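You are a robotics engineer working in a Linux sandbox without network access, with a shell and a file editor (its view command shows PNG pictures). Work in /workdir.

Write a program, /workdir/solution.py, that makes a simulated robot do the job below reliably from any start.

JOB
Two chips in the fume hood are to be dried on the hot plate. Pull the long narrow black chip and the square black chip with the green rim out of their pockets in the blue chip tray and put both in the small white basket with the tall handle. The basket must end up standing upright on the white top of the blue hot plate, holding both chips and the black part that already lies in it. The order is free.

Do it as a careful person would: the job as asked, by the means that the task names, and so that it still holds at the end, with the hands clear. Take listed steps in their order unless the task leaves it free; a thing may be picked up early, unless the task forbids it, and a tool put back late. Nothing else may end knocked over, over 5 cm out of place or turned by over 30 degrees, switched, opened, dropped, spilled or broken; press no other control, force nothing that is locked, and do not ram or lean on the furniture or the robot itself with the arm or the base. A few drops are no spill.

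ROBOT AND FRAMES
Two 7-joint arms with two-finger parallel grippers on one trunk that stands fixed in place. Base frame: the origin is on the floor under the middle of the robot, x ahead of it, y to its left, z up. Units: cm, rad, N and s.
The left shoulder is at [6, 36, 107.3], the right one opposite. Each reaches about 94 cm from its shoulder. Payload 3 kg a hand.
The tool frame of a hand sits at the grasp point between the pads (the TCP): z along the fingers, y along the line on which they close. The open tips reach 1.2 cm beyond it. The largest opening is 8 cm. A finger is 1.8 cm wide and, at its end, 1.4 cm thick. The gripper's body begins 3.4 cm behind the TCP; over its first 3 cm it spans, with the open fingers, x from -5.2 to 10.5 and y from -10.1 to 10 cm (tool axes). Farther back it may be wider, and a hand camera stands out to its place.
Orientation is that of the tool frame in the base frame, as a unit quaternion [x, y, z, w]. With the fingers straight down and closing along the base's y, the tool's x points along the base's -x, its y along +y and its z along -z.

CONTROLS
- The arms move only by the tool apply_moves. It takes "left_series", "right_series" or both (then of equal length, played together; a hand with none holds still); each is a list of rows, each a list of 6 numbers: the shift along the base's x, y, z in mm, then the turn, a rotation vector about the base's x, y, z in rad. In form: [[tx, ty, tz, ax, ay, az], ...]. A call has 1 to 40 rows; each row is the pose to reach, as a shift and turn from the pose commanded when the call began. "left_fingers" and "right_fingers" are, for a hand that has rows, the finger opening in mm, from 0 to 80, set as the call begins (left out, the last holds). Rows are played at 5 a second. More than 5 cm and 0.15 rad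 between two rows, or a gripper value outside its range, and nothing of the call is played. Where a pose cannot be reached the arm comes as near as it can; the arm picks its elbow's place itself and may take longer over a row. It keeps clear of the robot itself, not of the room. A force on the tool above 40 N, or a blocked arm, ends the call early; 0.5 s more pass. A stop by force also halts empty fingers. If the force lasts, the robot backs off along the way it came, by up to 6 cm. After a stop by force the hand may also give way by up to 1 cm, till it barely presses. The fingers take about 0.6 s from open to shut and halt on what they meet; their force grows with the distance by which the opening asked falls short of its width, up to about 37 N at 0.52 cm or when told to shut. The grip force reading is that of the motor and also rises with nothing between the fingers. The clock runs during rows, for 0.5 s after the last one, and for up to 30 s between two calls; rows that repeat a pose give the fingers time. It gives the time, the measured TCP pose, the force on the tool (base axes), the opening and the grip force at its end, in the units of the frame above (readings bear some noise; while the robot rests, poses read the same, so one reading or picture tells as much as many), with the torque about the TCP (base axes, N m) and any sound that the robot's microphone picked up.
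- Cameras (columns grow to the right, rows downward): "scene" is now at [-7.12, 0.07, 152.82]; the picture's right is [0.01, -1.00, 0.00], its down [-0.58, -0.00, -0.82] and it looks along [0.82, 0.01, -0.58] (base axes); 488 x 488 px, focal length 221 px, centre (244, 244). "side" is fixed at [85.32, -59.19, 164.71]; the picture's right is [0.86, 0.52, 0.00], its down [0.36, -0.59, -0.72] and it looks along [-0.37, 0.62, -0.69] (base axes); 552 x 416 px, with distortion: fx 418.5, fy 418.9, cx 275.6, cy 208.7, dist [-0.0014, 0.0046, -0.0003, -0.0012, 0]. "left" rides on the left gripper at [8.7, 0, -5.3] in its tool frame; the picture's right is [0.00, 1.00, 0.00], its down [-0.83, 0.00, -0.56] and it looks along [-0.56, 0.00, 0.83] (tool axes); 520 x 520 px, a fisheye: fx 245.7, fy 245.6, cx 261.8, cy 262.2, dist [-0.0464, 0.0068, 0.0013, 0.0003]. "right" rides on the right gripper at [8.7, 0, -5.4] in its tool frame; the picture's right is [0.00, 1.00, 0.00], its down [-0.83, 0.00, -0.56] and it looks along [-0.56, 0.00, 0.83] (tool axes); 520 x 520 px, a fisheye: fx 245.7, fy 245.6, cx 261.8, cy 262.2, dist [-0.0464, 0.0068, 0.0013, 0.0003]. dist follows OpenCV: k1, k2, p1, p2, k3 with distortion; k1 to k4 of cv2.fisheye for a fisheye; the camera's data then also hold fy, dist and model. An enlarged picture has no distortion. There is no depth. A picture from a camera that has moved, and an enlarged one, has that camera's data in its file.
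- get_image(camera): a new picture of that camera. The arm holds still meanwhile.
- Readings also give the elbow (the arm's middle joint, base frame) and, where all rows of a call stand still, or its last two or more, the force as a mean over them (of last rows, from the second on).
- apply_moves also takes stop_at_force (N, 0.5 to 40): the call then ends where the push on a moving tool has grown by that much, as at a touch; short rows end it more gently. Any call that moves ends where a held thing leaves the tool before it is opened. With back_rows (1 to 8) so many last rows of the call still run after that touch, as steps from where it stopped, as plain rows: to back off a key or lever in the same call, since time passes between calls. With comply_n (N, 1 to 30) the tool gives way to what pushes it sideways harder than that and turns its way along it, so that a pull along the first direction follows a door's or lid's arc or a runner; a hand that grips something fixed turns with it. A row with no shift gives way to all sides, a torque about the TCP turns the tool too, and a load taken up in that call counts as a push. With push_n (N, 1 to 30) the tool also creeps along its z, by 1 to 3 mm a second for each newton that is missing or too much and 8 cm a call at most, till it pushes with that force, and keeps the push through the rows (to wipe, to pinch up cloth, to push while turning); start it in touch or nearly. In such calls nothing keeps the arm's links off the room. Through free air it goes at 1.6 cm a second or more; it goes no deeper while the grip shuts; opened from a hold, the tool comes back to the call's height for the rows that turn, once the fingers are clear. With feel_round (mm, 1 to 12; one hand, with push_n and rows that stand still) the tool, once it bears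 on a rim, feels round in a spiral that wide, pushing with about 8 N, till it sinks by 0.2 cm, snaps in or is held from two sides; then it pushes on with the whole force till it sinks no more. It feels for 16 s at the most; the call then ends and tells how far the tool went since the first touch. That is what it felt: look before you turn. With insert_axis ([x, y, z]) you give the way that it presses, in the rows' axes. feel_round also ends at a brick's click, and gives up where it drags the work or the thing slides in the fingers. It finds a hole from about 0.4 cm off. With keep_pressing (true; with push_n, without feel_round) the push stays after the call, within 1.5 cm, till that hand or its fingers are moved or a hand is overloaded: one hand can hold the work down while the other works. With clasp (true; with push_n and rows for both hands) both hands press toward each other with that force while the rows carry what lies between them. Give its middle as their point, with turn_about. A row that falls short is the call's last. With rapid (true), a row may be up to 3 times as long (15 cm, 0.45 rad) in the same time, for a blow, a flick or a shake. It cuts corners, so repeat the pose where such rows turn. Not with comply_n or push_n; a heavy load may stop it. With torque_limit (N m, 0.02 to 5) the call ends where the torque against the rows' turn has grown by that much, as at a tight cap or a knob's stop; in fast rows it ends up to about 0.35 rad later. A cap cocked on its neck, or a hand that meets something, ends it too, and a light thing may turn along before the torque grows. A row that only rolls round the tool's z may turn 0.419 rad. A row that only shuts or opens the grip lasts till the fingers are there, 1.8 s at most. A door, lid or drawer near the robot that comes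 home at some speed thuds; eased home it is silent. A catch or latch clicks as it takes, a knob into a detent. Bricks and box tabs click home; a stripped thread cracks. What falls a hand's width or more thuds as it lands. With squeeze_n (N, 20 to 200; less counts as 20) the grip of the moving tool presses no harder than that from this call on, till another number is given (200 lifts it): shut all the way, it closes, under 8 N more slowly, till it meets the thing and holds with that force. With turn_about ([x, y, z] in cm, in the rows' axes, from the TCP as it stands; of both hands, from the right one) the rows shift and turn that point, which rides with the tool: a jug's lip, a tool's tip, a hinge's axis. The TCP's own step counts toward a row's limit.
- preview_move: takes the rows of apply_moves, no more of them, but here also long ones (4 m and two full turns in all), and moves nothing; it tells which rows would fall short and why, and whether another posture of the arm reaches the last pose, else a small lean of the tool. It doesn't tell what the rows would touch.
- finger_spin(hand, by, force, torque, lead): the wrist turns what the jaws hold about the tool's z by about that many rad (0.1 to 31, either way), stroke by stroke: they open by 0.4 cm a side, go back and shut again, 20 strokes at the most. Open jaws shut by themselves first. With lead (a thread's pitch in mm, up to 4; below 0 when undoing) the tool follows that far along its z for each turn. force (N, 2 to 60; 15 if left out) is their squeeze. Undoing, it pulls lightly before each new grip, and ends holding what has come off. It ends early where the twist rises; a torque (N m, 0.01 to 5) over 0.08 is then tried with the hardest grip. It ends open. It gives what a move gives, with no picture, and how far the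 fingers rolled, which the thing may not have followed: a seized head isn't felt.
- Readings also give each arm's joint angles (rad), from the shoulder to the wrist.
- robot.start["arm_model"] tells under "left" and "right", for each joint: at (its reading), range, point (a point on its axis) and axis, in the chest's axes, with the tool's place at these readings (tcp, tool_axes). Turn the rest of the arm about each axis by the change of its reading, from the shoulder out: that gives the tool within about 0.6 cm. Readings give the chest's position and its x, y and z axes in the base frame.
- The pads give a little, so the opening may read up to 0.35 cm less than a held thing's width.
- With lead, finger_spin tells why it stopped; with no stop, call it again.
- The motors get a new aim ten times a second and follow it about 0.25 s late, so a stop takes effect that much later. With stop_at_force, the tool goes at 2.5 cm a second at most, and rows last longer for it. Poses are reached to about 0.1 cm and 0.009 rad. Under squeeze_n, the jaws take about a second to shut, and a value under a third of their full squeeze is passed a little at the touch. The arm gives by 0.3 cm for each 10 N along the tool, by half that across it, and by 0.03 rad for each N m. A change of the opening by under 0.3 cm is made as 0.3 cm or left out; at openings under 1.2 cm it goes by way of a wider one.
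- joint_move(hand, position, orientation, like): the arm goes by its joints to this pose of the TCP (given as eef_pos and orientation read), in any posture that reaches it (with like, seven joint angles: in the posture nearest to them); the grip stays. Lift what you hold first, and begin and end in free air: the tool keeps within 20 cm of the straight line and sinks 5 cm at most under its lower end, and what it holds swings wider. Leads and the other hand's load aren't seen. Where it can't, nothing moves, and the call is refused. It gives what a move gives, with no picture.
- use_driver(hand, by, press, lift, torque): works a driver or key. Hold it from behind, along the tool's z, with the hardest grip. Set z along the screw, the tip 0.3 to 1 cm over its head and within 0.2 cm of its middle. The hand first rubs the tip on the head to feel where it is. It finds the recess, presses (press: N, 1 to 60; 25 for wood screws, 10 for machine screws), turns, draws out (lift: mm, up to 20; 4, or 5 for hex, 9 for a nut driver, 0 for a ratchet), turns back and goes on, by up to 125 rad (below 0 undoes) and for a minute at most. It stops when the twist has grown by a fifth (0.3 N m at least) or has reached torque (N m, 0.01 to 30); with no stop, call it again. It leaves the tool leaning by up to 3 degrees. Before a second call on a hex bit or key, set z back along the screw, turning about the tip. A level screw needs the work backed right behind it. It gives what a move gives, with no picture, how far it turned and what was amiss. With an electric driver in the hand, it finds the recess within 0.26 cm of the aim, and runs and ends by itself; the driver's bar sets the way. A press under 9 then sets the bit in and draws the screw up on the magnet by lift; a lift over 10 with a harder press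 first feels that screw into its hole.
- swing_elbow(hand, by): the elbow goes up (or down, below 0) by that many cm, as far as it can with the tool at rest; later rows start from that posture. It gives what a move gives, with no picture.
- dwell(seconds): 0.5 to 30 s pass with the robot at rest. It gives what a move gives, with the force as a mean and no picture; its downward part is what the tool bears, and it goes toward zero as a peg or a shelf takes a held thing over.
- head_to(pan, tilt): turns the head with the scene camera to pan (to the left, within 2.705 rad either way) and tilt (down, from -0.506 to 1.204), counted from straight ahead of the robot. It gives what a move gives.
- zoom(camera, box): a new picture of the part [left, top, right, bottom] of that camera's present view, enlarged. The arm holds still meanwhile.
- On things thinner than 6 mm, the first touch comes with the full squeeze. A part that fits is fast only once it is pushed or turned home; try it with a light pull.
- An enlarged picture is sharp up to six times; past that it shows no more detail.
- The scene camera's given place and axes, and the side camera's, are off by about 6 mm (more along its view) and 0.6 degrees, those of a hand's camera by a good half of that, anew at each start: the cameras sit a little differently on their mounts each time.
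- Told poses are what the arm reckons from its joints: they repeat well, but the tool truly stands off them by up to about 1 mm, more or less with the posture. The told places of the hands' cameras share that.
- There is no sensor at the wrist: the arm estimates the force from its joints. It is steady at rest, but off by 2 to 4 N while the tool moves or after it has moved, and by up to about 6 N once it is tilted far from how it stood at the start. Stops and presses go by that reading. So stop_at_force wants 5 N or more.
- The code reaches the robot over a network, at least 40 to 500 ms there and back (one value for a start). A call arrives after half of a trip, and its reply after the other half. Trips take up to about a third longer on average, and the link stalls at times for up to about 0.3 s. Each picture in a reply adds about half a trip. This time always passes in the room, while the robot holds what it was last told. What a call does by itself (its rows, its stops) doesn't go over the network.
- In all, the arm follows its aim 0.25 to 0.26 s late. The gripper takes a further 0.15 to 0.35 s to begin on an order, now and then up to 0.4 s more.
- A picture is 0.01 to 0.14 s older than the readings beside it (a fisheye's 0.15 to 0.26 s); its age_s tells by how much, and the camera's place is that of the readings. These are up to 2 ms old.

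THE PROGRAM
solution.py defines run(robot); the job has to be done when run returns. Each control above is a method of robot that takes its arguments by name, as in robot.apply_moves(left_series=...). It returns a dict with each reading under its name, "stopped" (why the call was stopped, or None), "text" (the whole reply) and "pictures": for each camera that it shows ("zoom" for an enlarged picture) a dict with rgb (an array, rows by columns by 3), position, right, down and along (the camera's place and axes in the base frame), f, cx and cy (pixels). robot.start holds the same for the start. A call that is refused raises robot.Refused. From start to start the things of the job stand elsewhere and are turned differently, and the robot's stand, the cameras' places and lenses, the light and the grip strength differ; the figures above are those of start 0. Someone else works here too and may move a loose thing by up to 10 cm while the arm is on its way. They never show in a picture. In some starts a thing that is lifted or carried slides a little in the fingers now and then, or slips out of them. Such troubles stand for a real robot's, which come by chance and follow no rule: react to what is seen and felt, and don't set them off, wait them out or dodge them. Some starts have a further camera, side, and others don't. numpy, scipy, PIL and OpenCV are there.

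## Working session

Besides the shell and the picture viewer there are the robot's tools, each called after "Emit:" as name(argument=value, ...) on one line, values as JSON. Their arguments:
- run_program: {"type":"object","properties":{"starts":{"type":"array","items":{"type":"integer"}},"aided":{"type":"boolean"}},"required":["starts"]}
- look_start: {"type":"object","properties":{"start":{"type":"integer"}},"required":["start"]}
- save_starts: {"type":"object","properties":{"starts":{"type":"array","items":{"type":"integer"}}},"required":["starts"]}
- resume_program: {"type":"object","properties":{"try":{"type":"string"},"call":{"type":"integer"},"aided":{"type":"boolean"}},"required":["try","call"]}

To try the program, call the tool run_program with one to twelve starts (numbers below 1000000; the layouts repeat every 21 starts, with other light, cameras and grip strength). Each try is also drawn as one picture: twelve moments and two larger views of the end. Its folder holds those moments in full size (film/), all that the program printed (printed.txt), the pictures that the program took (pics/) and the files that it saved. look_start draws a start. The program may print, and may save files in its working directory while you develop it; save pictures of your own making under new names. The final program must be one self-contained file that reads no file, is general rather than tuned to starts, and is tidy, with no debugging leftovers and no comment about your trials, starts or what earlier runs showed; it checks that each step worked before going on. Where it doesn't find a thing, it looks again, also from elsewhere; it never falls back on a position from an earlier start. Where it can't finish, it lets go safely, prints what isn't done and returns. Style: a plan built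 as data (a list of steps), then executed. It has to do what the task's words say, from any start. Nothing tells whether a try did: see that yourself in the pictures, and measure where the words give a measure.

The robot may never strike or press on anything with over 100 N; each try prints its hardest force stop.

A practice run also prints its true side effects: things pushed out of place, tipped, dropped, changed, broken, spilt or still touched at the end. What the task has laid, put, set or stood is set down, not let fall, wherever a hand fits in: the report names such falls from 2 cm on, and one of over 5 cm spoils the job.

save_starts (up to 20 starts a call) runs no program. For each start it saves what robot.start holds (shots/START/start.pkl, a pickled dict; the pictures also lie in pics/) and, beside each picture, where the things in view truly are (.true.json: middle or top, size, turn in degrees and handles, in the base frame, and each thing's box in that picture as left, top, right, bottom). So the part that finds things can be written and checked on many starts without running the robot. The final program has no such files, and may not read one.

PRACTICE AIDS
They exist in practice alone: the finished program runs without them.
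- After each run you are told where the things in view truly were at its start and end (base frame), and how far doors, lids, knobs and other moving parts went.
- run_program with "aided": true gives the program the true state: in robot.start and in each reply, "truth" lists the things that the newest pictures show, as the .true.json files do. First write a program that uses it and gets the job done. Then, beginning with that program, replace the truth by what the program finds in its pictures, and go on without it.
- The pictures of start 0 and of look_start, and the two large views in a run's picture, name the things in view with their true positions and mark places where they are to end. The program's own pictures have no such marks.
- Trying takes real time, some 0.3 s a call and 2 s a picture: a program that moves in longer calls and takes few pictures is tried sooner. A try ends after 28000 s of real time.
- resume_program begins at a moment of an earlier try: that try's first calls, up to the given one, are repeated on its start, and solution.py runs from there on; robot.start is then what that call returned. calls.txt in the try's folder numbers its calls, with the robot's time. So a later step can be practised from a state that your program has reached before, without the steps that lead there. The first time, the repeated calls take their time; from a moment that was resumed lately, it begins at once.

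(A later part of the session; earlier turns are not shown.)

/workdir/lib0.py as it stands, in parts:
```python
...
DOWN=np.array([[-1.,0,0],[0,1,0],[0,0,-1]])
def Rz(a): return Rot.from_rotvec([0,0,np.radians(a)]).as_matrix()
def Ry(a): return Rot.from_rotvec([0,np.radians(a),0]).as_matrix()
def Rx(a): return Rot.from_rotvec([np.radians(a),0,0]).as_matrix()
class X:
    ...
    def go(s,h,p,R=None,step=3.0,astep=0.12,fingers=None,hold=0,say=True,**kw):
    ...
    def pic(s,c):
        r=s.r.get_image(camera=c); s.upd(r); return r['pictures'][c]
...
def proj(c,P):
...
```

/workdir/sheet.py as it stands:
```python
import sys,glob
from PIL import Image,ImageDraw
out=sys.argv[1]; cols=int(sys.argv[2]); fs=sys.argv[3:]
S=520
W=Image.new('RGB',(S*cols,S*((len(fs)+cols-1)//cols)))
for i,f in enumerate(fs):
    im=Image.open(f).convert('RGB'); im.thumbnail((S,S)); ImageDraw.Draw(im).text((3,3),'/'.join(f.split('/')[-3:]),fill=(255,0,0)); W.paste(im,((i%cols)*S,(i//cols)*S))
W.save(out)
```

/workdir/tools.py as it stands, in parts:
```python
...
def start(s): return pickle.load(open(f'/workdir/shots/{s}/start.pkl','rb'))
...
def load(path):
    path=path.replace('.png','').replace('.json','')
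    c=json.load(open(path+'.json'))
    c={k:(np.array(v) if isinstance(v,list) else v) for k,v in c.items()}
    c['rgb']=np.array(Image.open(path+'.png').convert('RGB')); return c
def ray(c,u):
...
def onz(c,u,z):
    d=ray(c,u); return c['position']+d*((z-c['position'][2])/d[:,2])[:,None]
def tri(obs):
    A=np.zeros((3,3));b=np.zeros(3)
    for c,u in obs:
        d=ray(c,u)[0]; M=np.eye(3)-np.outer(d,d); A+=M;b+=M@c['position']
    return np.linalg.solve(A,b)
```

View /workdir/pics/a.png

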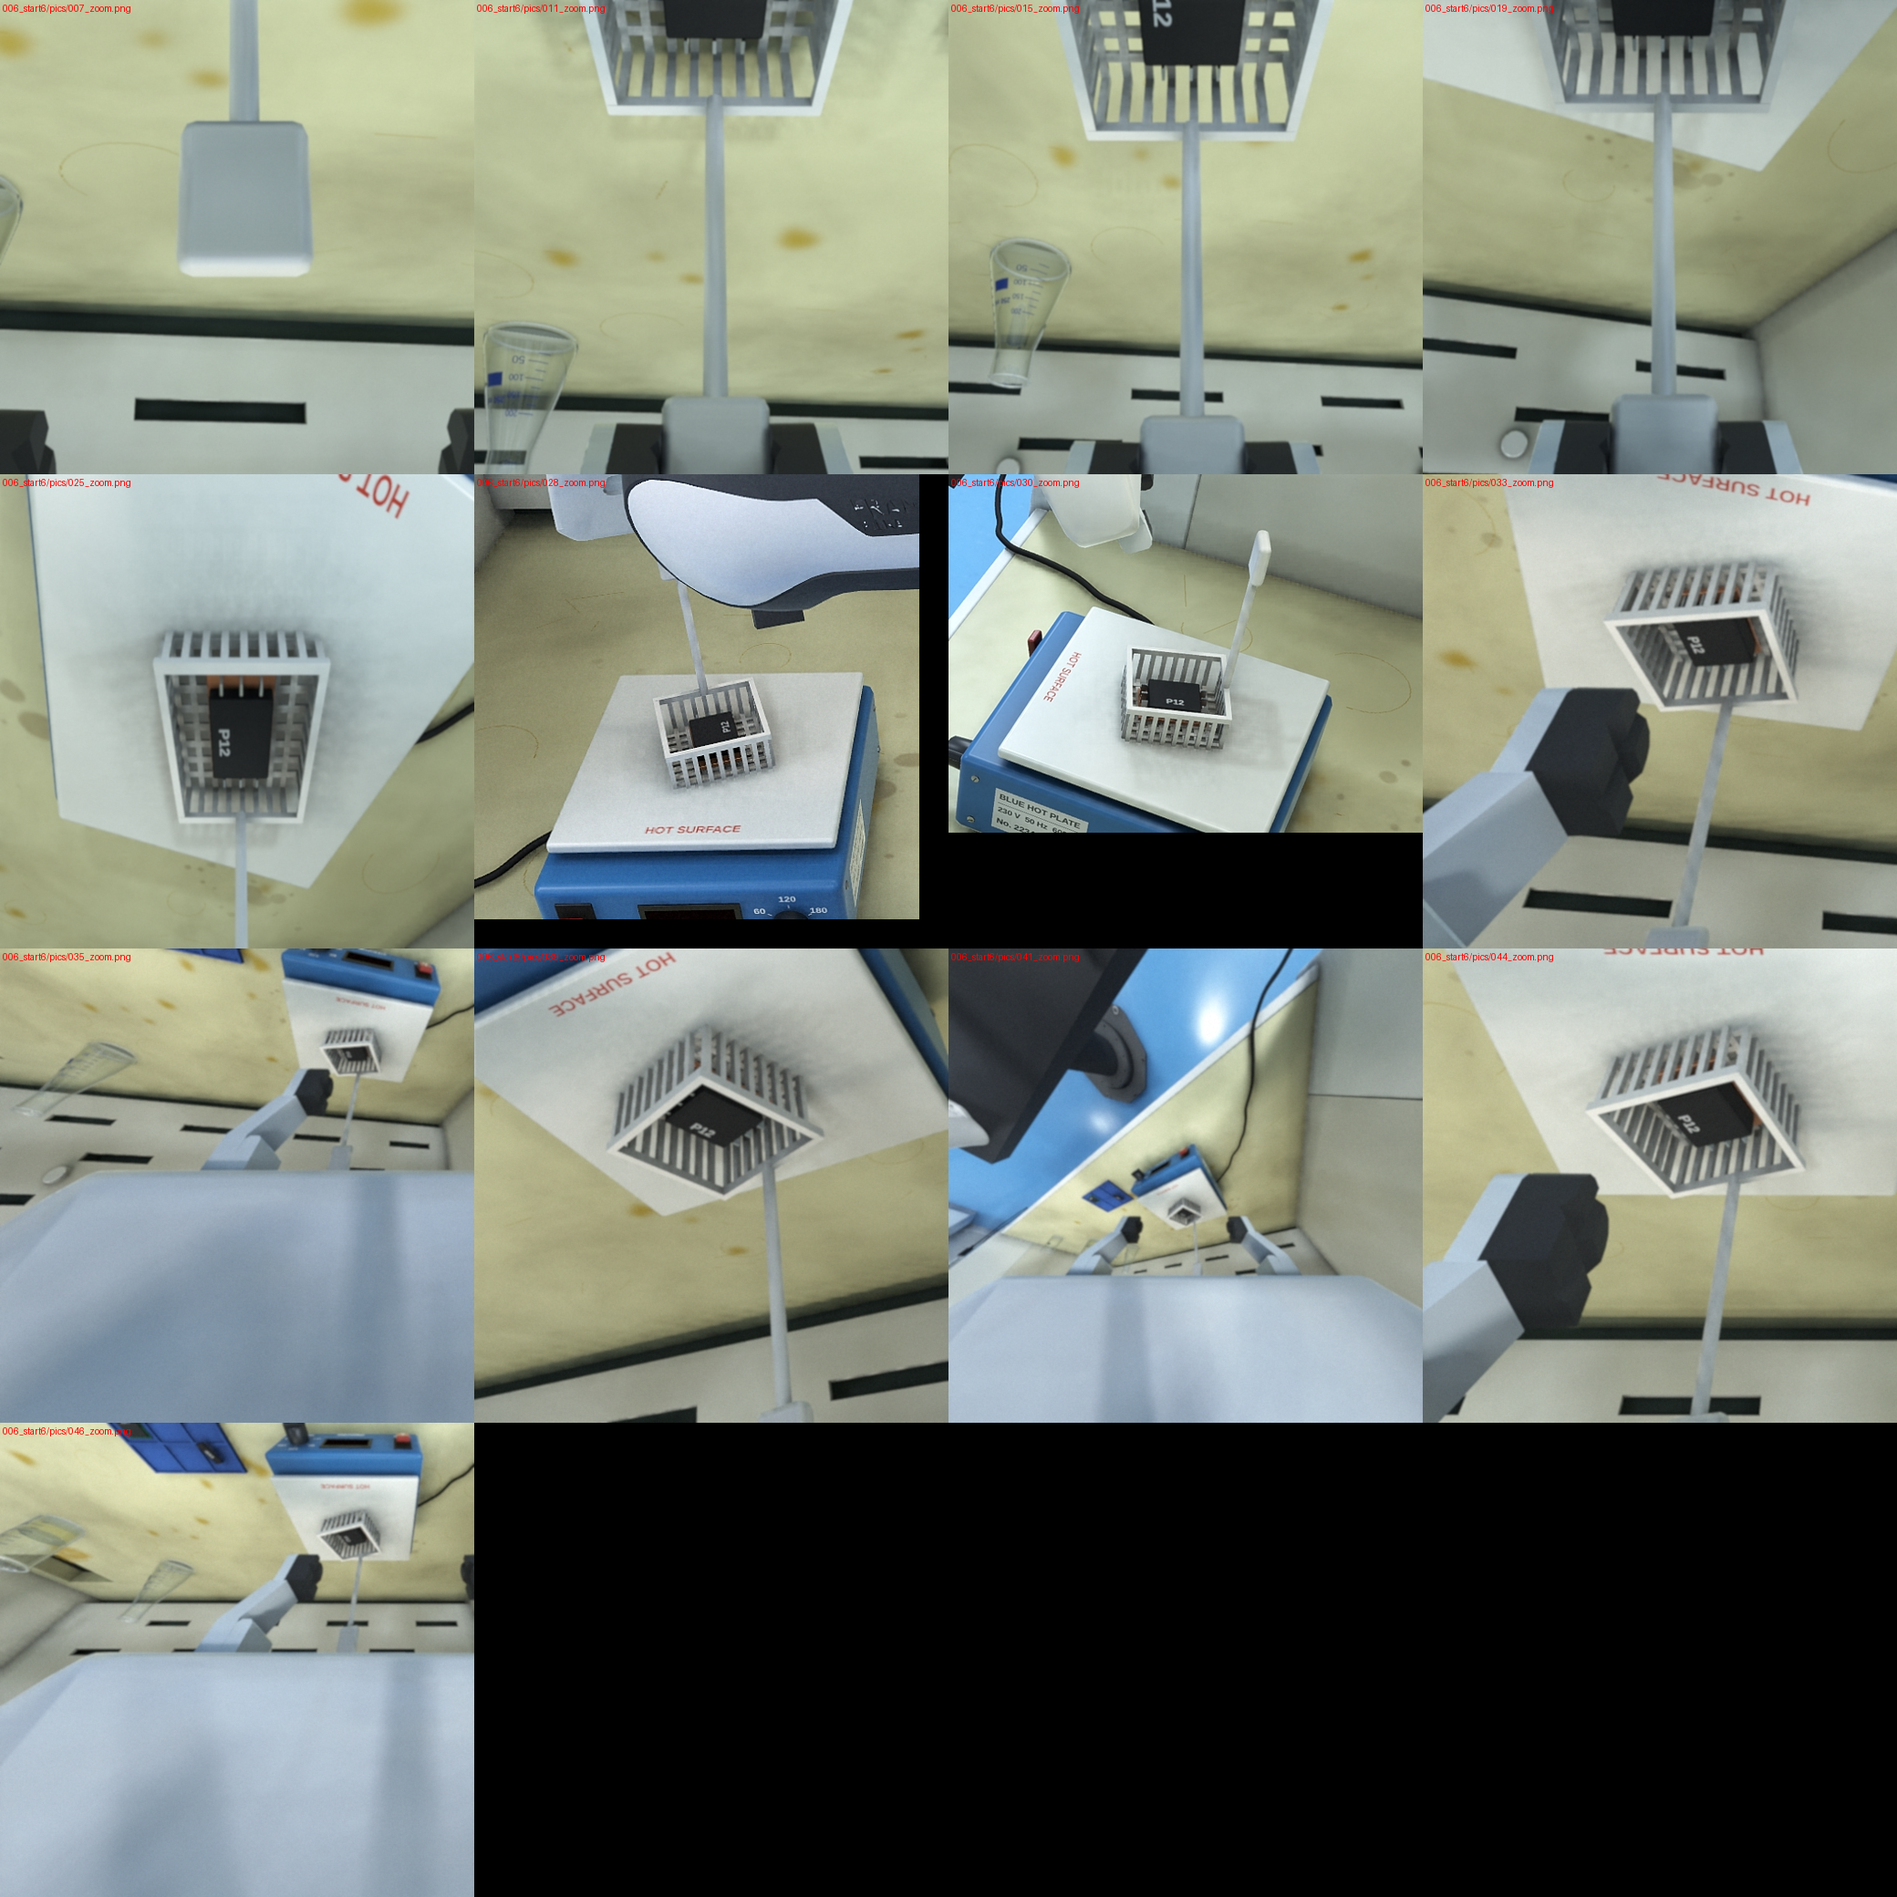

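```bash
cd /workdir; cat > kin0.py <<'E'
from tools import *
from scipy.spatial.transform import Rotation as Rot
np.set_printoptions(precision=2,suppress=True)
def fk(m,q):
    R=np.eye(3);t=np.array([0,0,107.3]);pts=[];ax=[]
    for i in range(7):
        p=np.array(m['point'][i]);a=np.array(m['axis'][i])
        pts.append(R@p+t);ax.append(R@a)
        Q=Rot.from_rotvec(a*(q[i]-m['at'][i])).as_matrix()
        t=t+R@(p-Q@p);R=R@Q
    return np.array(pts),np.array(ax),R@m['tcp']+t,R@np.array(m['tool_axes']).T
if __name__=='__main__':
    m=start(6)['arm_model']['right']
    for q in ([0.738,0.29,0.129,1.56,-0.347,0.908,0.703],[0.784,0.503,0.124,1.237,-0.382,0.974,0.675]):
        print(*fk(m,q),sep='\n')
    print(start(6)['arm_model'])
    from lib0 import *
    P='runs/006_start6/pics/'
    c=load(P+'025_zoom'); s=2080/1932
    u=(np.array([[157,672],[336,672],[308,838],[183,838],[170,686],[322,686],[301,830],[190,830]])*s-[0,520])
    for z in (100.9,101,101.1):
        w=onz(c,u,z); print(z,(w-[60.1,22.05,0])@Rz(20))
E
python3 kin0.py; ls runs/006_start6/film
```

```text
[[  6.   -36.   107.3 ]
 [  6.   -36.   107.3 ]
 [ 12.69 -29.93 137.58]
 [ 17.77 -23.86 135.24]
 [ 43.22   5.95 132.68]
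 [ 43.22   5.95 132.68]
 [ 51.77  14.72 126.22]]
[[ 0.    0.    1.  ]
 [-0.67  0.74  0.  ]
 [ 0.21  0.19  0.96]
 [-0.76  0.65  0.04]
 [ 0.62  0.74 -0.27]
 [-0.78  0.55 -0.29]
 [ 0.43  0.14 -0.89]]
[ 56.1   16.14 117.31]
[[-0.85 -0.31  0.43]
 [-0.27  0.95  0.14]
 [-0.45  0.   -0.89]]
[[  6.   -36.   107.3 ]
 [  6.   -36.   107.3 ]
 [ 16.79 -25.25 134.99]
 [ 21.15 -19.46 131.04]
 [ 45.83  11.03 132.83]
 [ 45.83  11.03 132.83]
 [ 54.54  20.09 126.98]]
[[ 0.    0.    1.  ]
 [-0.71  0.71  0.  ]
 [ 0.34  0.34  0.88]
 [-0.78  0.63  0.06]
 [ 0.61  0.77 -0.16]
 [-0.78  0.55 -0.31]
 [ 0.47  0.17 -0.87]]
[ 59.23  21.8  118.32]
[[-0.81 -0.34  0.47]
 [-0.3   0.94  0.17]
 [-0.5   0.   -0.87]]
{'left': {'at': [0.60964, -0.5805, 0.12165, 2.13175, 0.06178, 1.59087, 0.71367], 'range': [[-2.86234, 2.86234], [-1.72788, 1.72788], [-2.86234, 2.86234], [0.10472, 3.03687], [-2.86234, 2.86234], [-0.57596, 3.12414], [-3.64774, 2.07694]], 'point': [[6.0, 36.0, 0.0], [6.0, 36.0, 0.0], [-8.21, 45.92, 26.42], [-3.17, 41.18, 30.91], [25.42, 15.75, 39.77], [25.42, 15.75, 39.77], [32.08, 10.06, 29.03]], 'axis': [[0.0, 0.0, -1.0], [0.5726, 0.8198, 0.0], [0.4497, -0.314, -0.8362], [0.6516, 0.7556, 0.0666], [-0.7565, 0.6538, -0.0162], [0.6538, 0.7567, 0.0048], [-0.0002, -0.0062, 1.0]], 'slides': [False, False, False, False, False, False, False], 'tcp': [32.08, 10.12, 19.03], 'tool_axes': [[-1.0, -0.0011, -0.0002], [-0.0011, 1.0, 0.0062], [0.0002, 0.0062, -1.0]]}, 'right': {'at': [0.56496, -0.75503, 0.0939, 2.29546, 0.06475, 1.59872, 0.63513], 'range': [[-2.86234, 2.86234], [-1.72788, 1.72788], [-2.86234, 2.86234], [0.10472, 3.03687], [-2.86234, 2.86234], [-0.57596, 3.12414], [-3.64774, 2.07694]], 'point': [[6.0, -36.0, 0.0], [6.0, -36.0, 0.0], [-12.29, -47.6, 23.01], [-7.65, -43.74, 28.64], [22.74, -20.67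, 37.95], [22.74, -20.67, 37.95], [29.82, -15.44, 27.25]], 'axis': [[0.0, 0.0, 1.0], [-0.5354, 0.8446, 0.0], [-0.5788, -0.3669, 0.7283], [-0.5908, 0.8043, -0.0643], [0.8045, 0.5932, 0.028], [-0.5935, 0.8049, 0.0003], [-0.0001, 0.0004, -1.0]], 'slides': [False, False, False, False, False, False, False], 'tcp': [29.82, -15.44, 17.25], 'tool_axes': [[-1.0, -0.0003, 0.0001], [-0.0003, 1.0, 0.0004], [-0.0001, 0.0004, -1.0]]}}
100.9 [[ -4.55  -3.21 100.9 ]
 [ -4.56   3.4  100.9 ]
 [  2.24   3.45 100.9 ]
 [  2.26  -3.25 100.9 ]
 [ -4.14  -2.81 100.9 ]
 [ -4.16   2.96 100.9 ]
 [  1.78   3.01 100.9 ]
 [  1.8   -2.81 100.9 ]]
101 [[ -4.59  -3.2  101.  ]
 [ -4.6    3.38 101.  ]
 [  2.17   3.43 101.  ]
 [  2.19  -3.23 101.  ]
 [ -4.18  -2.79 101.  ]
 [ -4.2    2.95 101.  ]
 [  1.71   2.99 101.  ]
 [  1.72  -2.8  101.  ]]
101.1 [[ -4.62  -3.18 101.1 ]
 [ -4.64   3.36 101.1 ]
 [  2.09   3.41 101.1 ]
 [  2.11  -3.21 101.1 ]
 [ -4.22  -2.77 101.1 ]
 [ -4.24   2.93 101.1 ]
 [  1.63   2.98 101.1 ]
 [  1.65  -2.78 101.1 ]]
00_0s.png
01_8s.png
02_8s.png
03_13s.png
04_21s.png
05_21s.png
06_26s.png
07_26s.png
08_30s.png
09_37s.png
10_37s.png
11_41s.png
```

View /workdir/runs/006_start6/film.png

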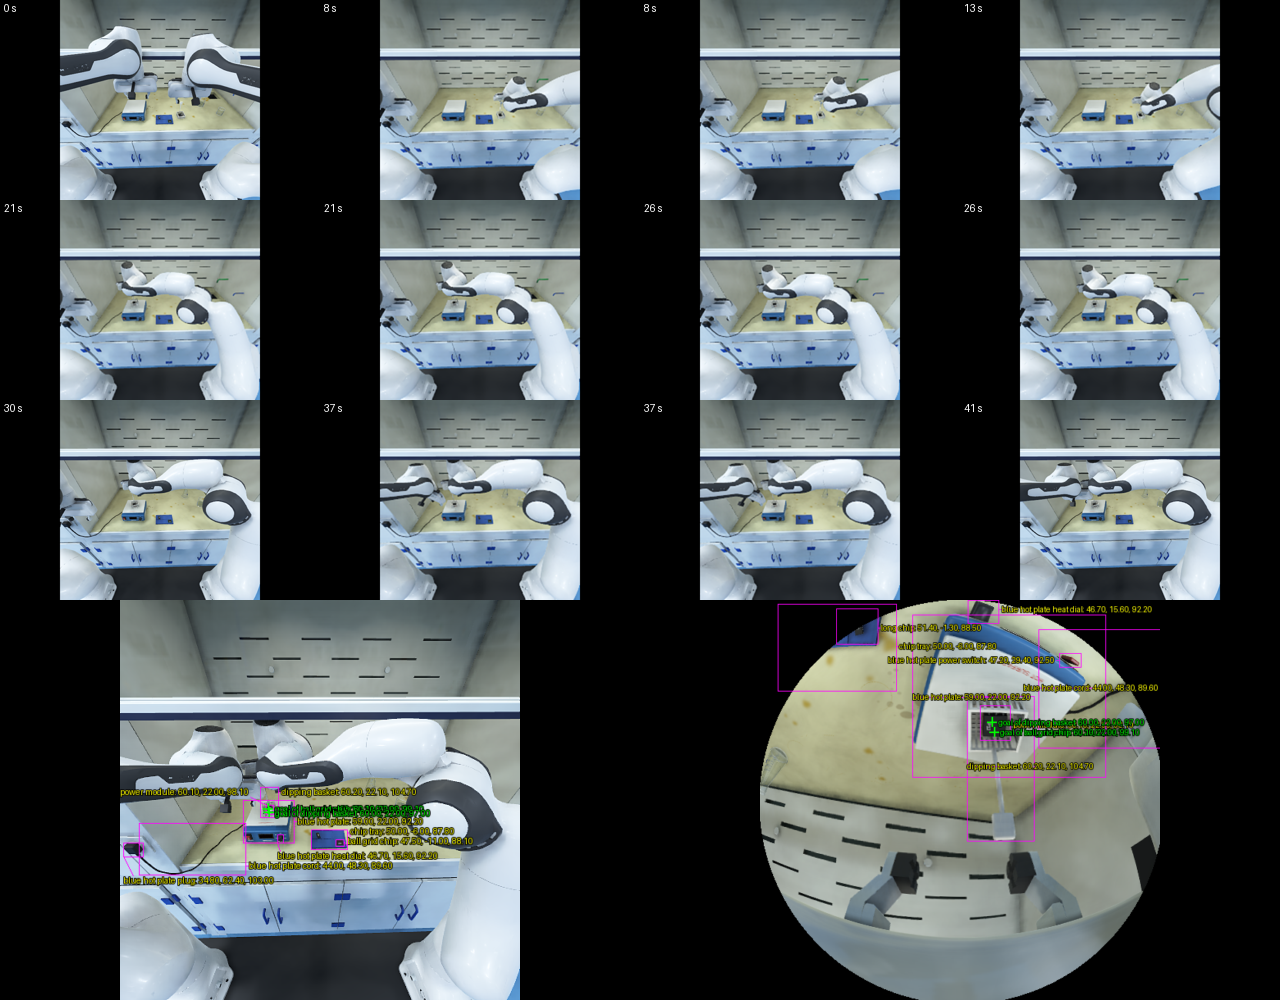

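```bash
cd /workdir; cat > kin1.py <<'E'
from kin0 import *
from lib0 import *
np.set_printoptions(precision=3,suppress=True)
def track(m,q,p1,R1,w=1.0,n=40):
    q=np.array(q,float); _,_,p0,R0=fk(m,q); rv=Rot.from_matrix(R1@R0.T).as_rotvec()
    for i in range(n):
        p=p0+(np.array(p1)-p0)*(i+1)/n; R=Rot.from_rotvec(rv*(i+1)/n).as_matrix()@R0
        for _ in range(3):
            P,A,t,Q=fk(m,q)
            J=np.vstack([np.cross(A,t-P).T/100,A.T]); e=np.r_[(p-t)/100,Rot.from_matrix(R@Q.T).as_rotvec()]
            q+=J.T@np.linalg.solve(J@J.T+1e-6*np.eye(6),e)
    return q
m=start(0)['arm_model']['right']
q=m['at']
for p,qq in (([38,-10,108],[0.161,-0.475,0.482,2.477,0.237,1.103,0.489]),([60,-6,100],[0.08,0.311,0.464,1.883,-0.162,0.99,0.613]),([57.5,-11,92],[0.033,0.3,0.426,2.126,-0.178,0.75,0.571]),([54.5,-11,108],[0.014,-0.014,0.461,2.059,0.007,1.094,0.469]),([53.6,-30.6,108],[-0.131,-0.215,0.232,2.281,0.058,1.072,0.066])):
    print(track(m,q,p,DOWN),np.array(qq)); q=qq
m=start(6)['arm_model']['right']
q=m['at'];R=Rz(8)@Ry(-30)@DOWN
for p,R,qq in (([25,-25,112],DOWN,[0.534,-1.166,-0.009,2.813,-0.007,1.494,0.531]),([54.3,-22.29,107.2],R,[0.396,-0.316,-0.133,2.595,-0.295,0.356,0.374]),([57.27,-21.87,113.5],R,[0.41,-0.314,-0.131,2.421,-0.218,0.524,0.297]),([63.01,23.09,113.5],Rz(20)@Ry(-30)@DOWN,[0.77,0.654,0.113,1.119,-0.387,0.934,0.656])):
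    print(track(m,q,p,R),np.array(qq)); q=qq
E
python3 kin1.py
cat lib0.py > solution.py; cat >> solution.py <<'E'
def run(robot):
    x=X(robot); T=x.T
    x.go('left',[22,20,125],DOWN);x.go('right',[22,-20,125],DOWN)
    x.go('left',[22,40,100],DOWN);x.go('right',[22,-40,100],DOWN)
    for pan,tilt in ((0,0.6),(0.8,0.5),(-0.8,0.5)):
        r=robot.head_to(pan=pan,tilt=tilt); print(r['text'],list(r['pictures'])); x.pic('scene')
    robot.head_to(pan=0,tilt=0.6)
    x.go('left',[22,20,110],DOWN)
    x.go('left',[25,10,118],Rx(-56)@Rz(-90)@DOWN); x.pic('left')
    x.go('left',[22,30,110],DOWN)
    x.go('left',[25,30,110],Ry(-56)@DOWN); x.pic('left')
    x.go('left',[25,10,110],Ry(-56)@DOWN); x.pic('left')
    x.go('left',[25,30,110],DOWN)
    x.go('right',[25,-30,110],Ry(-56)@DOWN); x.pic('right')
    for by in (-5,-5,-5):
        r=robot.swing_elbow(hand='right',by=by); print(r['right_joint angles'],r['right_elbow'],r['text'][-200:])
    x.go('right',[45,-20,105],DOWN);x.go('right',[55,-20,100],DOWN);x.go('right',[50,-5,100],DOWN);x.go('right',[55,-20,100],DOWN);x.go('right',[45,-20,105],DOWN)
E
```

```text
[ 0.153 -0.475  0.486  2.474  0.241  1.106  0.482] [ 0.161 -0.475  0.482  2.477  0.237  1.103  0.489]
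[ 0.069  0.309  0.475  1.888 -0.168  0.984  0.618] [ 0.08   0.311  0.464  1.883 -0.162  0.99   0.613]
[ 0.028  0.301  0.432  2.125 -0.183  0.75   0.578] [ 0.033  0.3    0.426  2.126 -0.178  0.75   0.571]
[ 0.003 -0.014  0.471  2.06   0.007  1.094  0.471] [ 0.014 -0.014  0.461  2.059  0.007  1.094  0.469]
[-0.14  -0.217  0.241  2.282  0.058  1.071  0.067] [-0.131 -0.215  0.232  2.281  0.058  1.072  0.066]
[ 0.534 -1.164 -0.007  2.811 -0.006  1.495  0.532] [ 0.534 -1.166 -0.009  2.813 -0.007  1.494  0.531]
[ 0.408 -0.319 -0.146  2.598 -0.307  0.352  0.38 ] [ 0.396 -0.316 -0.133  2.595 -0.295  0.356  0.374]
[ 0.433 -0.315 -0.154  2.422 -0.231  0.522  0.305] [ 0.41  -0.314 -0.131  2.421 -0.218  0.524  0.297]
[ 0.749  0.66   0.149  1.109 -0.414  0.943  0.668] [ 0.77   0.654  0.113  1.119 -0.387  0.934  0.656]
```

Emit:
run_program(starts=[7], aided=true)

```text
start 7: the program ran to its end; ended at 44 s after 30 calls; force stops 0; side effects: none; picture: runs/007_start7/film.png
truly, at the start (base frame, cm): long chip middle [49.9, -2.4, 88.6], turned 39.0 degrees; dipping basket middle [82.4, -5.9, 95.2], turned 31.0 degrees; ball grid chip middle [47.5, -11.0, 88.1], turned -90.0 degrees; blue hot plate top top [60.0, 22.0, 97.0], turned -90.0 degrees; blue hot plate heat dial middle [46.7, 15.6, 92.2], turned to 0.0 degrees (shut 0.0, open 240.0); blue hot plate power switch middle [47.2, 29.4, 92.5], turned to -13.0 degrees (shut -13.0, open 13.0); chip tray middle [50.0, -6.0, 87.8], turned -90.0 degrees
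truly, at the end (base frame, cm): long chip middle [49.9, -2.4, 88.6], turned 39.0 degrees; dipping basket middle [82.4, -5.9, 95.2], turned 31.0 degrees; ball grid chip middle [47.5, -11.0, 88.1], turned -90.0 degrees; blue hot plate top top [60.0, 22.0, 97.0], turned -90.0 degrees; chip tray middle [50.0, -6.0, 87.8], turned -90.0 degrees; blue hot plate power switch middle [47.2, 29.4, 92.5], turned to -13.0 degrees (shut -13.0, open 13.0); blue hot plate heat dial middle [46.7, 15.6, 92.2], turned to 0.0 degrees (shut 0.0, open 240.0); beaker middle [70.0, -48.0, 92.3], turned -90.0 degrees; blue hot plate cord middle [44.0, 48.3, 89.6]; blue hot plate plug middle [34.8, 62.4, 103.0], turned -90.0 degrees; beaker middle [56.0, -62.0, 91.1], turned -60.0 degrees; blue hot plate middle [59.0, 22.0, 92.2], turned -90.0 degrees
truly, parts that move: blue hot plate heat dial turns from 0 (shut) to 240 (open) degrees: 0 at the start, 0 to 0 on the way, 0 at the end; blue hot plate power switch turns from -13 (shut) to 13 (open) degrees: -13 at the start, -13 to -13 on the way, -13 at the end; first fume hood nitrogen valve turns from 0 (shut) to 90 (open) degrees: 0 at the start, 0 to 0 on the way, 0 at the end
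1.651, 0.579] stop None pics []
go left [ 25.  30. 110.] -> [24.68, 24.79, 116.48] F [-1.2, -2.0, 0.9] w 8.01 g 0.1 el [8.98, 68.32, 110.59] q [1.639, -1.723, -0.093, 3.032, -1.002, 1.782, 1.403] stop None pics []
go left [ 25.  10. 110.] -> [24.68, 4.79, 116.38] F [-1.0, -1.2, 0.5] w 8.01 g 0.1 el [10.5, 52.08, 135.31] q [1.73, -0.785, -0.232, 2.655, -1.065, 1.419, 1.841] stop None pics []
go left [ 25.  30. 110.] -> [24.65, 24.81, 116.43] F [-0.2, -1.0, 0.2] w 8.01 g 0.0 el [11.7, 65.8, 119.31] q [1.614, -1.408, -0.562, 2.595, -0.487, 1.894, 1.347] stop None pics []
go right [ 25. -30. 110.] -> [22.01, -34.95, 106.35] F [0.6, -0.2, 0.6] w 8.01 g 0.0 el [-20.99, -52.49, 115.3] q [0.473, -1.566, -0.295, 3.033, -0.3, 1.662, 0.442] stop None pics []
[0.473, -1.566, -0.295, 3.033, -0.3, 1.662, 0.442] [-20.99, -52.49, 115.3] , 115.3]
right hand out of reach, approached as far as the arm can: row 1
chest position: [0.0, -0.0, 107.31]
chest axes: [[1.0, 0.0, 0.0], [0.0, 1.0, 0.0], [0.0, 0.0, 1.0]]
head pan, tilt: [0.0, 0.6]
[0.473, -1.566, -0.295, 3.033, -0.3, 1.662, 0.442] [-20.99, -52.49, 115.3] , 115.3]
right hand out of reach, approached as far as the arm can: row 1
chest position: [0.0, -0.0, 107.31]
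chest axes: [[1.0, 0.0, 0.0], [0.0, 1.0, 0.0], [0.0, 0.0, 1.0]]
head pan, tilt: [0.0, 0.6]
[0.473, -1.566, -0.295, 3.033, -0.3, 1.662, 0.442] [-20.99, -52.49, 115.3] , 115.3]
right hand out of reach, approached as far as the arm can: row 1
chest position: [0.0, -0.0, 107.31]
chest axes: [[1.0, 0.0, 0.0], [0.0, 1.0, 0.0], [0.0, 0.0, 1.0]]
head pan, tilt: [0.0, 0.6]
go right [ 45. -20. 105.] -> [42.06, -24.89, 101.36] F [-1.2, -1.4, -0.3] w 8.01 g 0.0 el [18.81, -29.6, 136.71] q [0.822, 0.223, -0.654, 2.039, 0.236, 1.901, 0.068] stop None pics []
go right [ 55. -20. 100.] -> [52.1, -24.91, 96.36] F [-0.8, 0.8, -0.8] w 8.01 g 0.1 el [27.49, -24.78, 129.21] q [0.681, 0.618, -0.623, 1.644, 0.34, 1.983, -0.07] stop None pics []
go right [ 50.  -5. 100.] -> [47.08, -9.87, 96.33] F [-0.7, -0.5, -1.4] w 8.01 g 0.1 el [24.3, -21.27, 130.01] q [0.855, 0.572, -0.534, 1.681, 0.513, 1.937, 0.182] stop None pics []
go right [ 55. -20. 100.] -> [52.05, -24.88, 96.36] F [-0.3, 1.0, -1.2] w 8.01 g 0.1 el [27.51, -24.89, 129.21] q [0.674, 0.614, -0.616, 1.646, 0.339, 1.979, -0.066] stop None pics []
go right [ 45. -20. 105.] -> [42.03, -24.92, 101.3] F [-0.9, 0.8, -0.7] w 8.01 g 0.1 el [18.69, -29.69, 136.71] q [0.817, 0.218, -0.649, 2.044, 0.232, 1.897, 0.072] stop None pics []
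```

```bash
cd /workdir; cut -c1-250 runs/007_start7/printed.txt | grep -E "^go"| head -12; ls runs/007_start7/pics/*.png; python3 sheet.py pics/a.png 3 $(ls runs/007_start7/pics/*.png | grep -v 000_)
```

```text
go left [ 22.  20. 125.] -> [21.99, 19.98, 124.98] F [1.3, 0.2, -0.8] w 8.01 g 0.1 el [-13.3, 48.21, 130.71] q [0.597, -1.028, 0.093, 2.416, 0.082, 1.749, 0.658] stop None pics []
go right [ 22. -20. 125.] -> [22.01, -19.99, 125.03] F [0.2, -0.1, 1.5] w 8.01 g 0.1 el [-13.01, -48.49, 130.69] q [0.613, -1.026, 0.084, 2.414, 0.073, 1.749, 0.67] stop None pics []
go left [ 22.  40. 100.] -> [21.98, 34.93, 106.29] F [0.6, -0.9, 0.9] w 8.01 g 0.0 el [-21.49, 51.29, 115.99] q [0.436, -1.548, -0.274, 3.033, -0.274, 1.651, 0.408] stop None pics []
go right [ 22. -40. 100.] -> [22.01, -34.98, 106.24] F [-0.8, 0.7, 0.2] w 8.01 g 0.0 el [-21.1, -52.1, 115.71] q [0.461, -1.555, -0.291, 3.033, -0.291, 1.658, 0.431] stop None pics []
go left [ 22.  20. 110.] -> [21.93, 14.88, 116.39] F [-0.8, -0.9, -0.6] w 8.01 g 0.0 el [-11.4, 48.89, 131.71] q [0.698, -0.979, 0.155, 2.616, 0.126, 1.499, 0.775] stop None pics []
go left [ 25.  10. 118.] -> [25.01, 4.89, 124.28] F [0.4, -0.2, -0.1] w 8.01 g 0.0 el [5.19, 62.28, 126.61] q [1.405, -1.164, -0.449, 2.819, 0.077, 0.559, -0.602] stop None pics []
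go left [ 22.  30. 110.] -> [21.94, 24.91, 116.38] F [0.8, -0.3, 1.0] w 8.01 g 0.1 el [-16.79, 50.41, 125.69] q [0.569, -1.229, 0.017, 2.716, 0.021, 1.651, 0.579] stop None pics []
go left [ 25.  30. 110.] -> [24.68, 24.79, 116.48] F [-1.2, -2.0, 0.9] w 8.01 g 0.1 el [8.98, 68.32, 110.59] q [1.639, -1.723, -0.093, 3.032, -1.002, 1.782, 1.403] stop None pics []
go left [ 25.  10. 110.] -> [24.68, 4.79, 116.38] F [-1.0, -1.2, 0.5] w 8.01 g 0.1 el [10.5, 52.08, 135.31] q [1.73, -0.785, -0.232, 2.655, -1.065, 1.419, 1.841] stop None pics []
go left [ 25.  30. 110.] -> [24.65, 24.81, 116.43] F [-0.2, -1.0, 0.2] w 8.01 g 0.0 el [11.7, 65.8, 119.31] q [1.614, -1.408, -0.562, 2.595, -0.487, 1.894, 1.347] stop None pics []
go right [ 25. -30. 110.] -> [22.01, -34.95, 106.35] F [0.6, -0.2, 0.6] w 8.01 g 0.0 el [-20.99, -52.49, 115.3] q [0.473, -1.566, -0.295, 3.033, -0.3, 1.662, 0.442] stop None pics []
go right [ 45. -20. 105.] -> [42.06, -24.89, 101.36] F [-1.2, -1.4, -0.3] w 8.01 g 0.0 el [18.81, -29.6, 136.71] q [0.822, 0.223, -0.654, 2.039, 0.236, 1.901, 0.068] stop None pics []
runs/007_start7/pics/000_left.png
runs/007_start7/pics/000_right.png
runs/007_start7/pics/000_scene.png
runs/007_start7/pics/000_side.png
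runs/007_start7/pics/007_scene.png
runs/007_start7/pics/009_scene.png
runs/007_start7/pics/011_scene.png
runs/007_start7/pics/016_left.png
runs/007_start7/pics/020_left.png
runs/007_start7/pics/022_left.png
runs/007_start7/pics/026_right.png
```

View /workdir/pics/a.png

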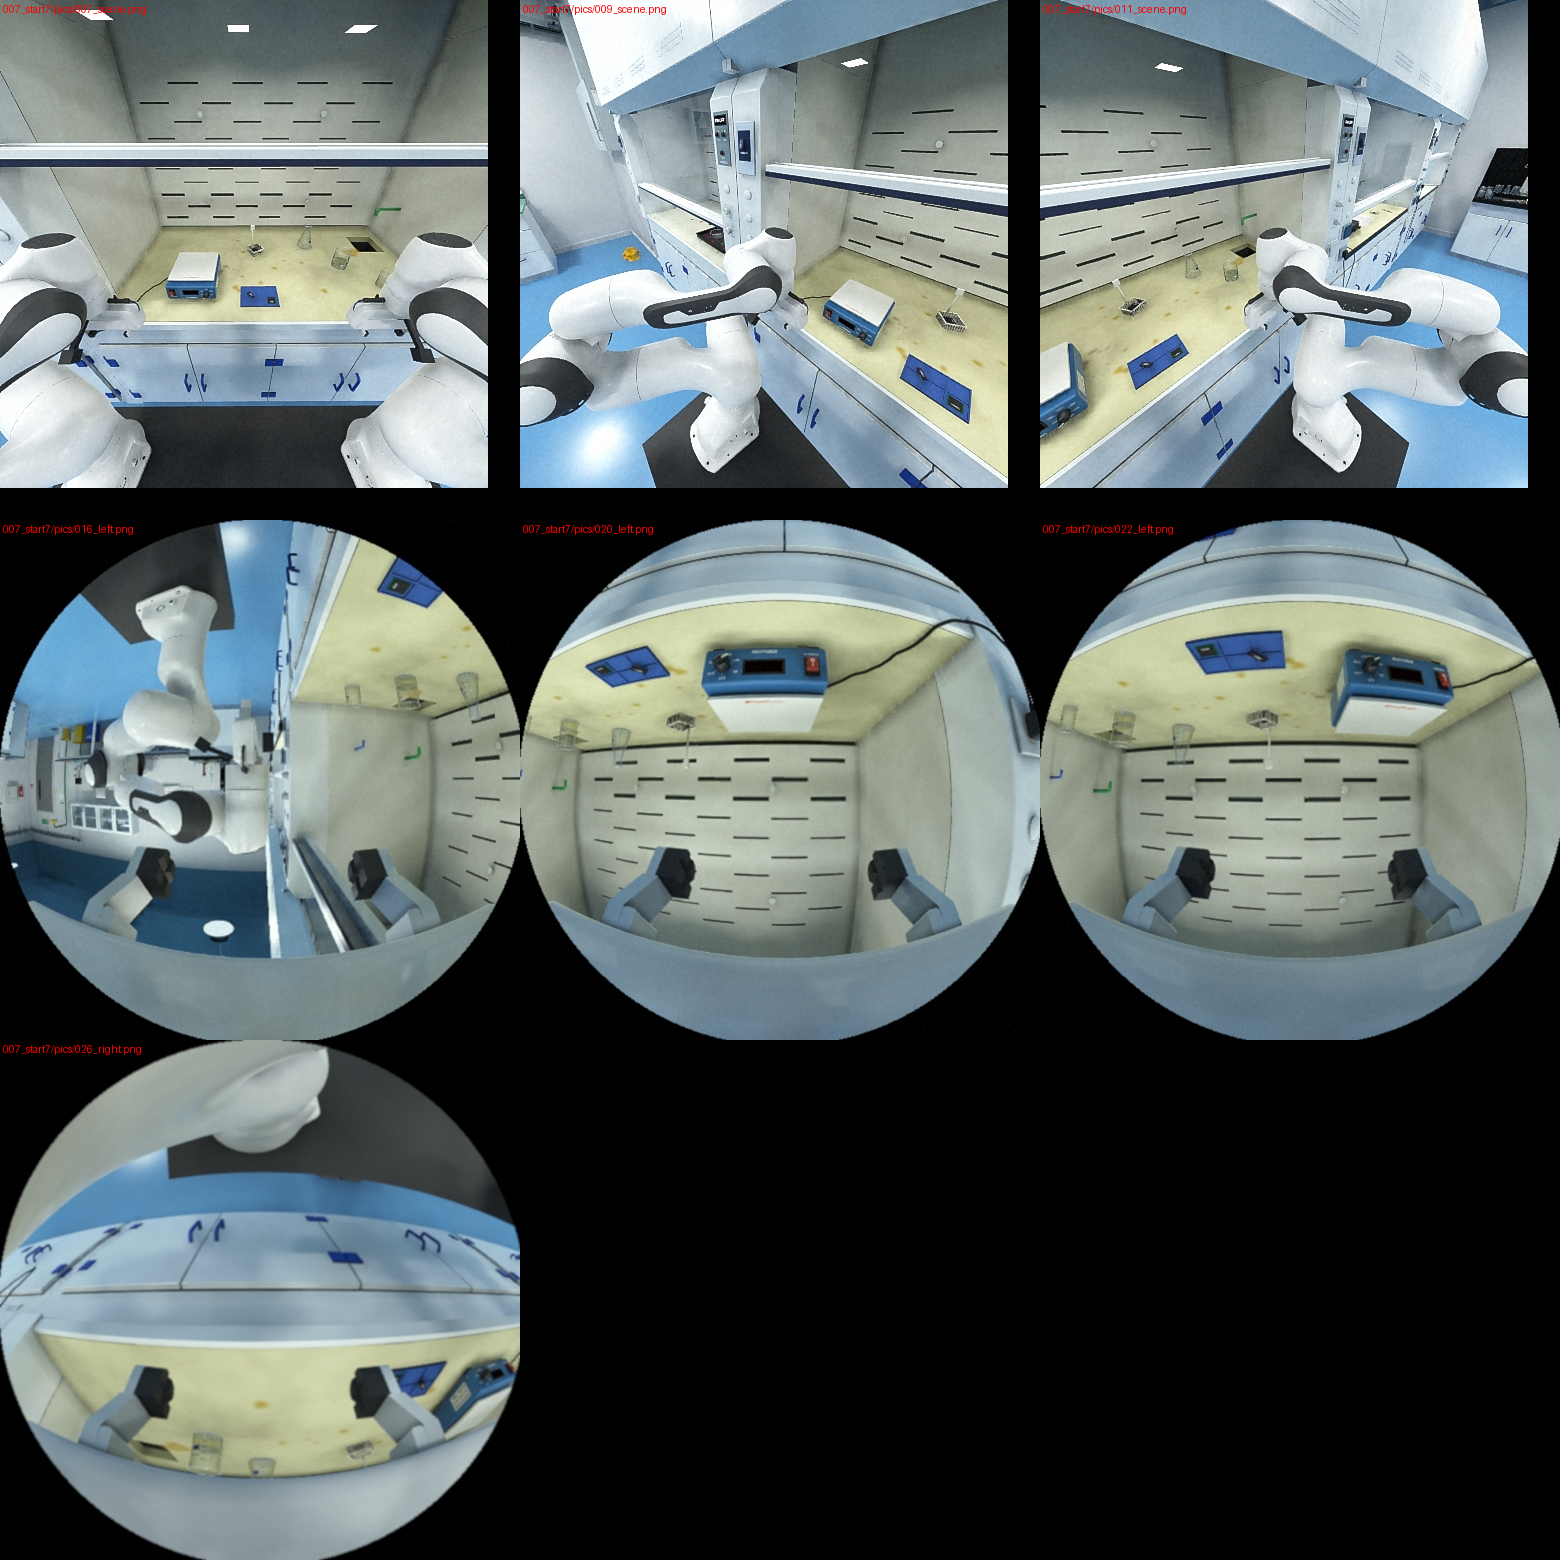

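```bash
cd /workdir; cat > m2.py <<'E'
from tools import *
from lib0 import proj
np.set_printoptions(precision=1,suppress=True)
P='runs/007_start7/pics/'
s=load(P+'007_scene');l=load(P+'020_left');l2=load(P+'022_left');l3=load(P+'016_left');s2=load(P+'009_scene');s3=load(P+'011_scene')
print('back corners',onz(s,[[161,226],[372,226],[244,323],[244,330]],87.5))
print('left',onz(l,[[452,116],[337,222],[240,78]],87.5), onz(s2,[[310,250]],87.5))
print('right',onz(l3,[[293,182],[432,197]],87.5))
print('flask',onz(s,[[304,245],[340,265],[363,245]],87.5), tri([(s,[308,226]),(l2,[143,245])]))
def onx(c,u,x):
    d=ray(c,u); return c['position']+d*((x-c['position'][0])/d[:,0])[:,None]
for x in (37.6,40,42.6): print('sash',x,onx(s,[[244,144],[244,150],[244,159],[244,166]],x)[:,2], onx(s2,[[246,175]],x), onx(s3,[[290,170]],x))
im=cv2.resize(l3['rgb'][280:450,240:400],None,fx=5,fy=5,interpolation=cv2.INTER_CUBIC)
for x in (36,38,40,42,44):
  for z in (140,142,144):
    u=(proj(l3,np.array([[x,y,z] for y in np.arange(-72,-10,2)]))-[240,280]+.5)*5
    if z==142: cv2.polylines(im,[u.astype('i4')],0,(255,0,0),1); cv2.putText(im,str(x),tuple(u[-8].astype(int)),0,.4,(255,255,0))
r=load(P+'026_right')
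print('lip',onz(r,[[260,290],[260,301],[38,290]],87.5),onz(r,[[260,290],[260,301]],88.5))
Image.fromarray(im).save('pics/a.png')
E
python3 m2.py; grep -h -o '"name": "second fume hood sash[^}]*' shots/*/pics/*.true.json | head -3
```

```text
back corners [[110.3  56.3  87.5]
 [110.3 -86.8  87.5]
 [ 36.8  -0.   87.5]
 [ 34.   -0.   87.5]]
left [[ 36.7  55.5  87.5]
 [111.   56.4  87.5]
 [ 37.   22.1  87.5]] [[101.1  57.4  87.5]]
right [[ 37.7 -82.2  87.5]
 [111.6 -83.7  87.5]]
flask [[ 87.6 -35.   87.5]
 [ 69.7 -48.8  87.5]
 [ 87.6 -69.4  87.5]] [ 88.  -34.6 100.3]
sash 37.6 [147.1 146.  144.2 142.8] [[ 37.6  54.4 142.9]] [[ 37.6 -83.3 141.6]]
sash 40 [146.8 145.6 143.8 142.3] [[ 40.   56.8 142.4]] [[ 40.  -87.2 140.9]]
sash 42.6 [146.4 145.2 143.2 141.7] [[ 42.6  59.4 141.8]] [[ 42.6 -91.4 140.3]]
lip [[ 34.5 -35.2  87.5]
 [ 36.5 -35.2  87.5]
 [ 37.  -81.5  87.5]] [[ 33.6 -35.2  88.5]
 [ 35.5 -35.2  88.5]]
"name": "second fume hood sash", "centre": [42.7, -23.5, 177.8], "handles": [[37.6, -23.5, 145.3]], "moves": "slides", "axis": [0.0, 0.0, 1.0], "now": 55.0, "shut_open": [0.0, 55.0], "box": [4, 341, 520, 389]
"name": "second fume hood sash", "centre": [42.7, -23.5, 177.8], "handles": [[37.6, -23.5, 145.3]], "moves": "slides", "axis": [0.0, 0.0, 1.0], "now": 55.0, "shut_open": [0.0, 55.0]
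"name": "second fume hood sash", "centre": [42.7, -23.5, 177.8], "handles": [[37.6, -23.5, 145.3]], "moves": "slides", "axis": [0.0, 0.0, 1.0], "now": 55.0, "shut_open": [0.0, 55.0], "box": [28, 0, 446, 146]
```

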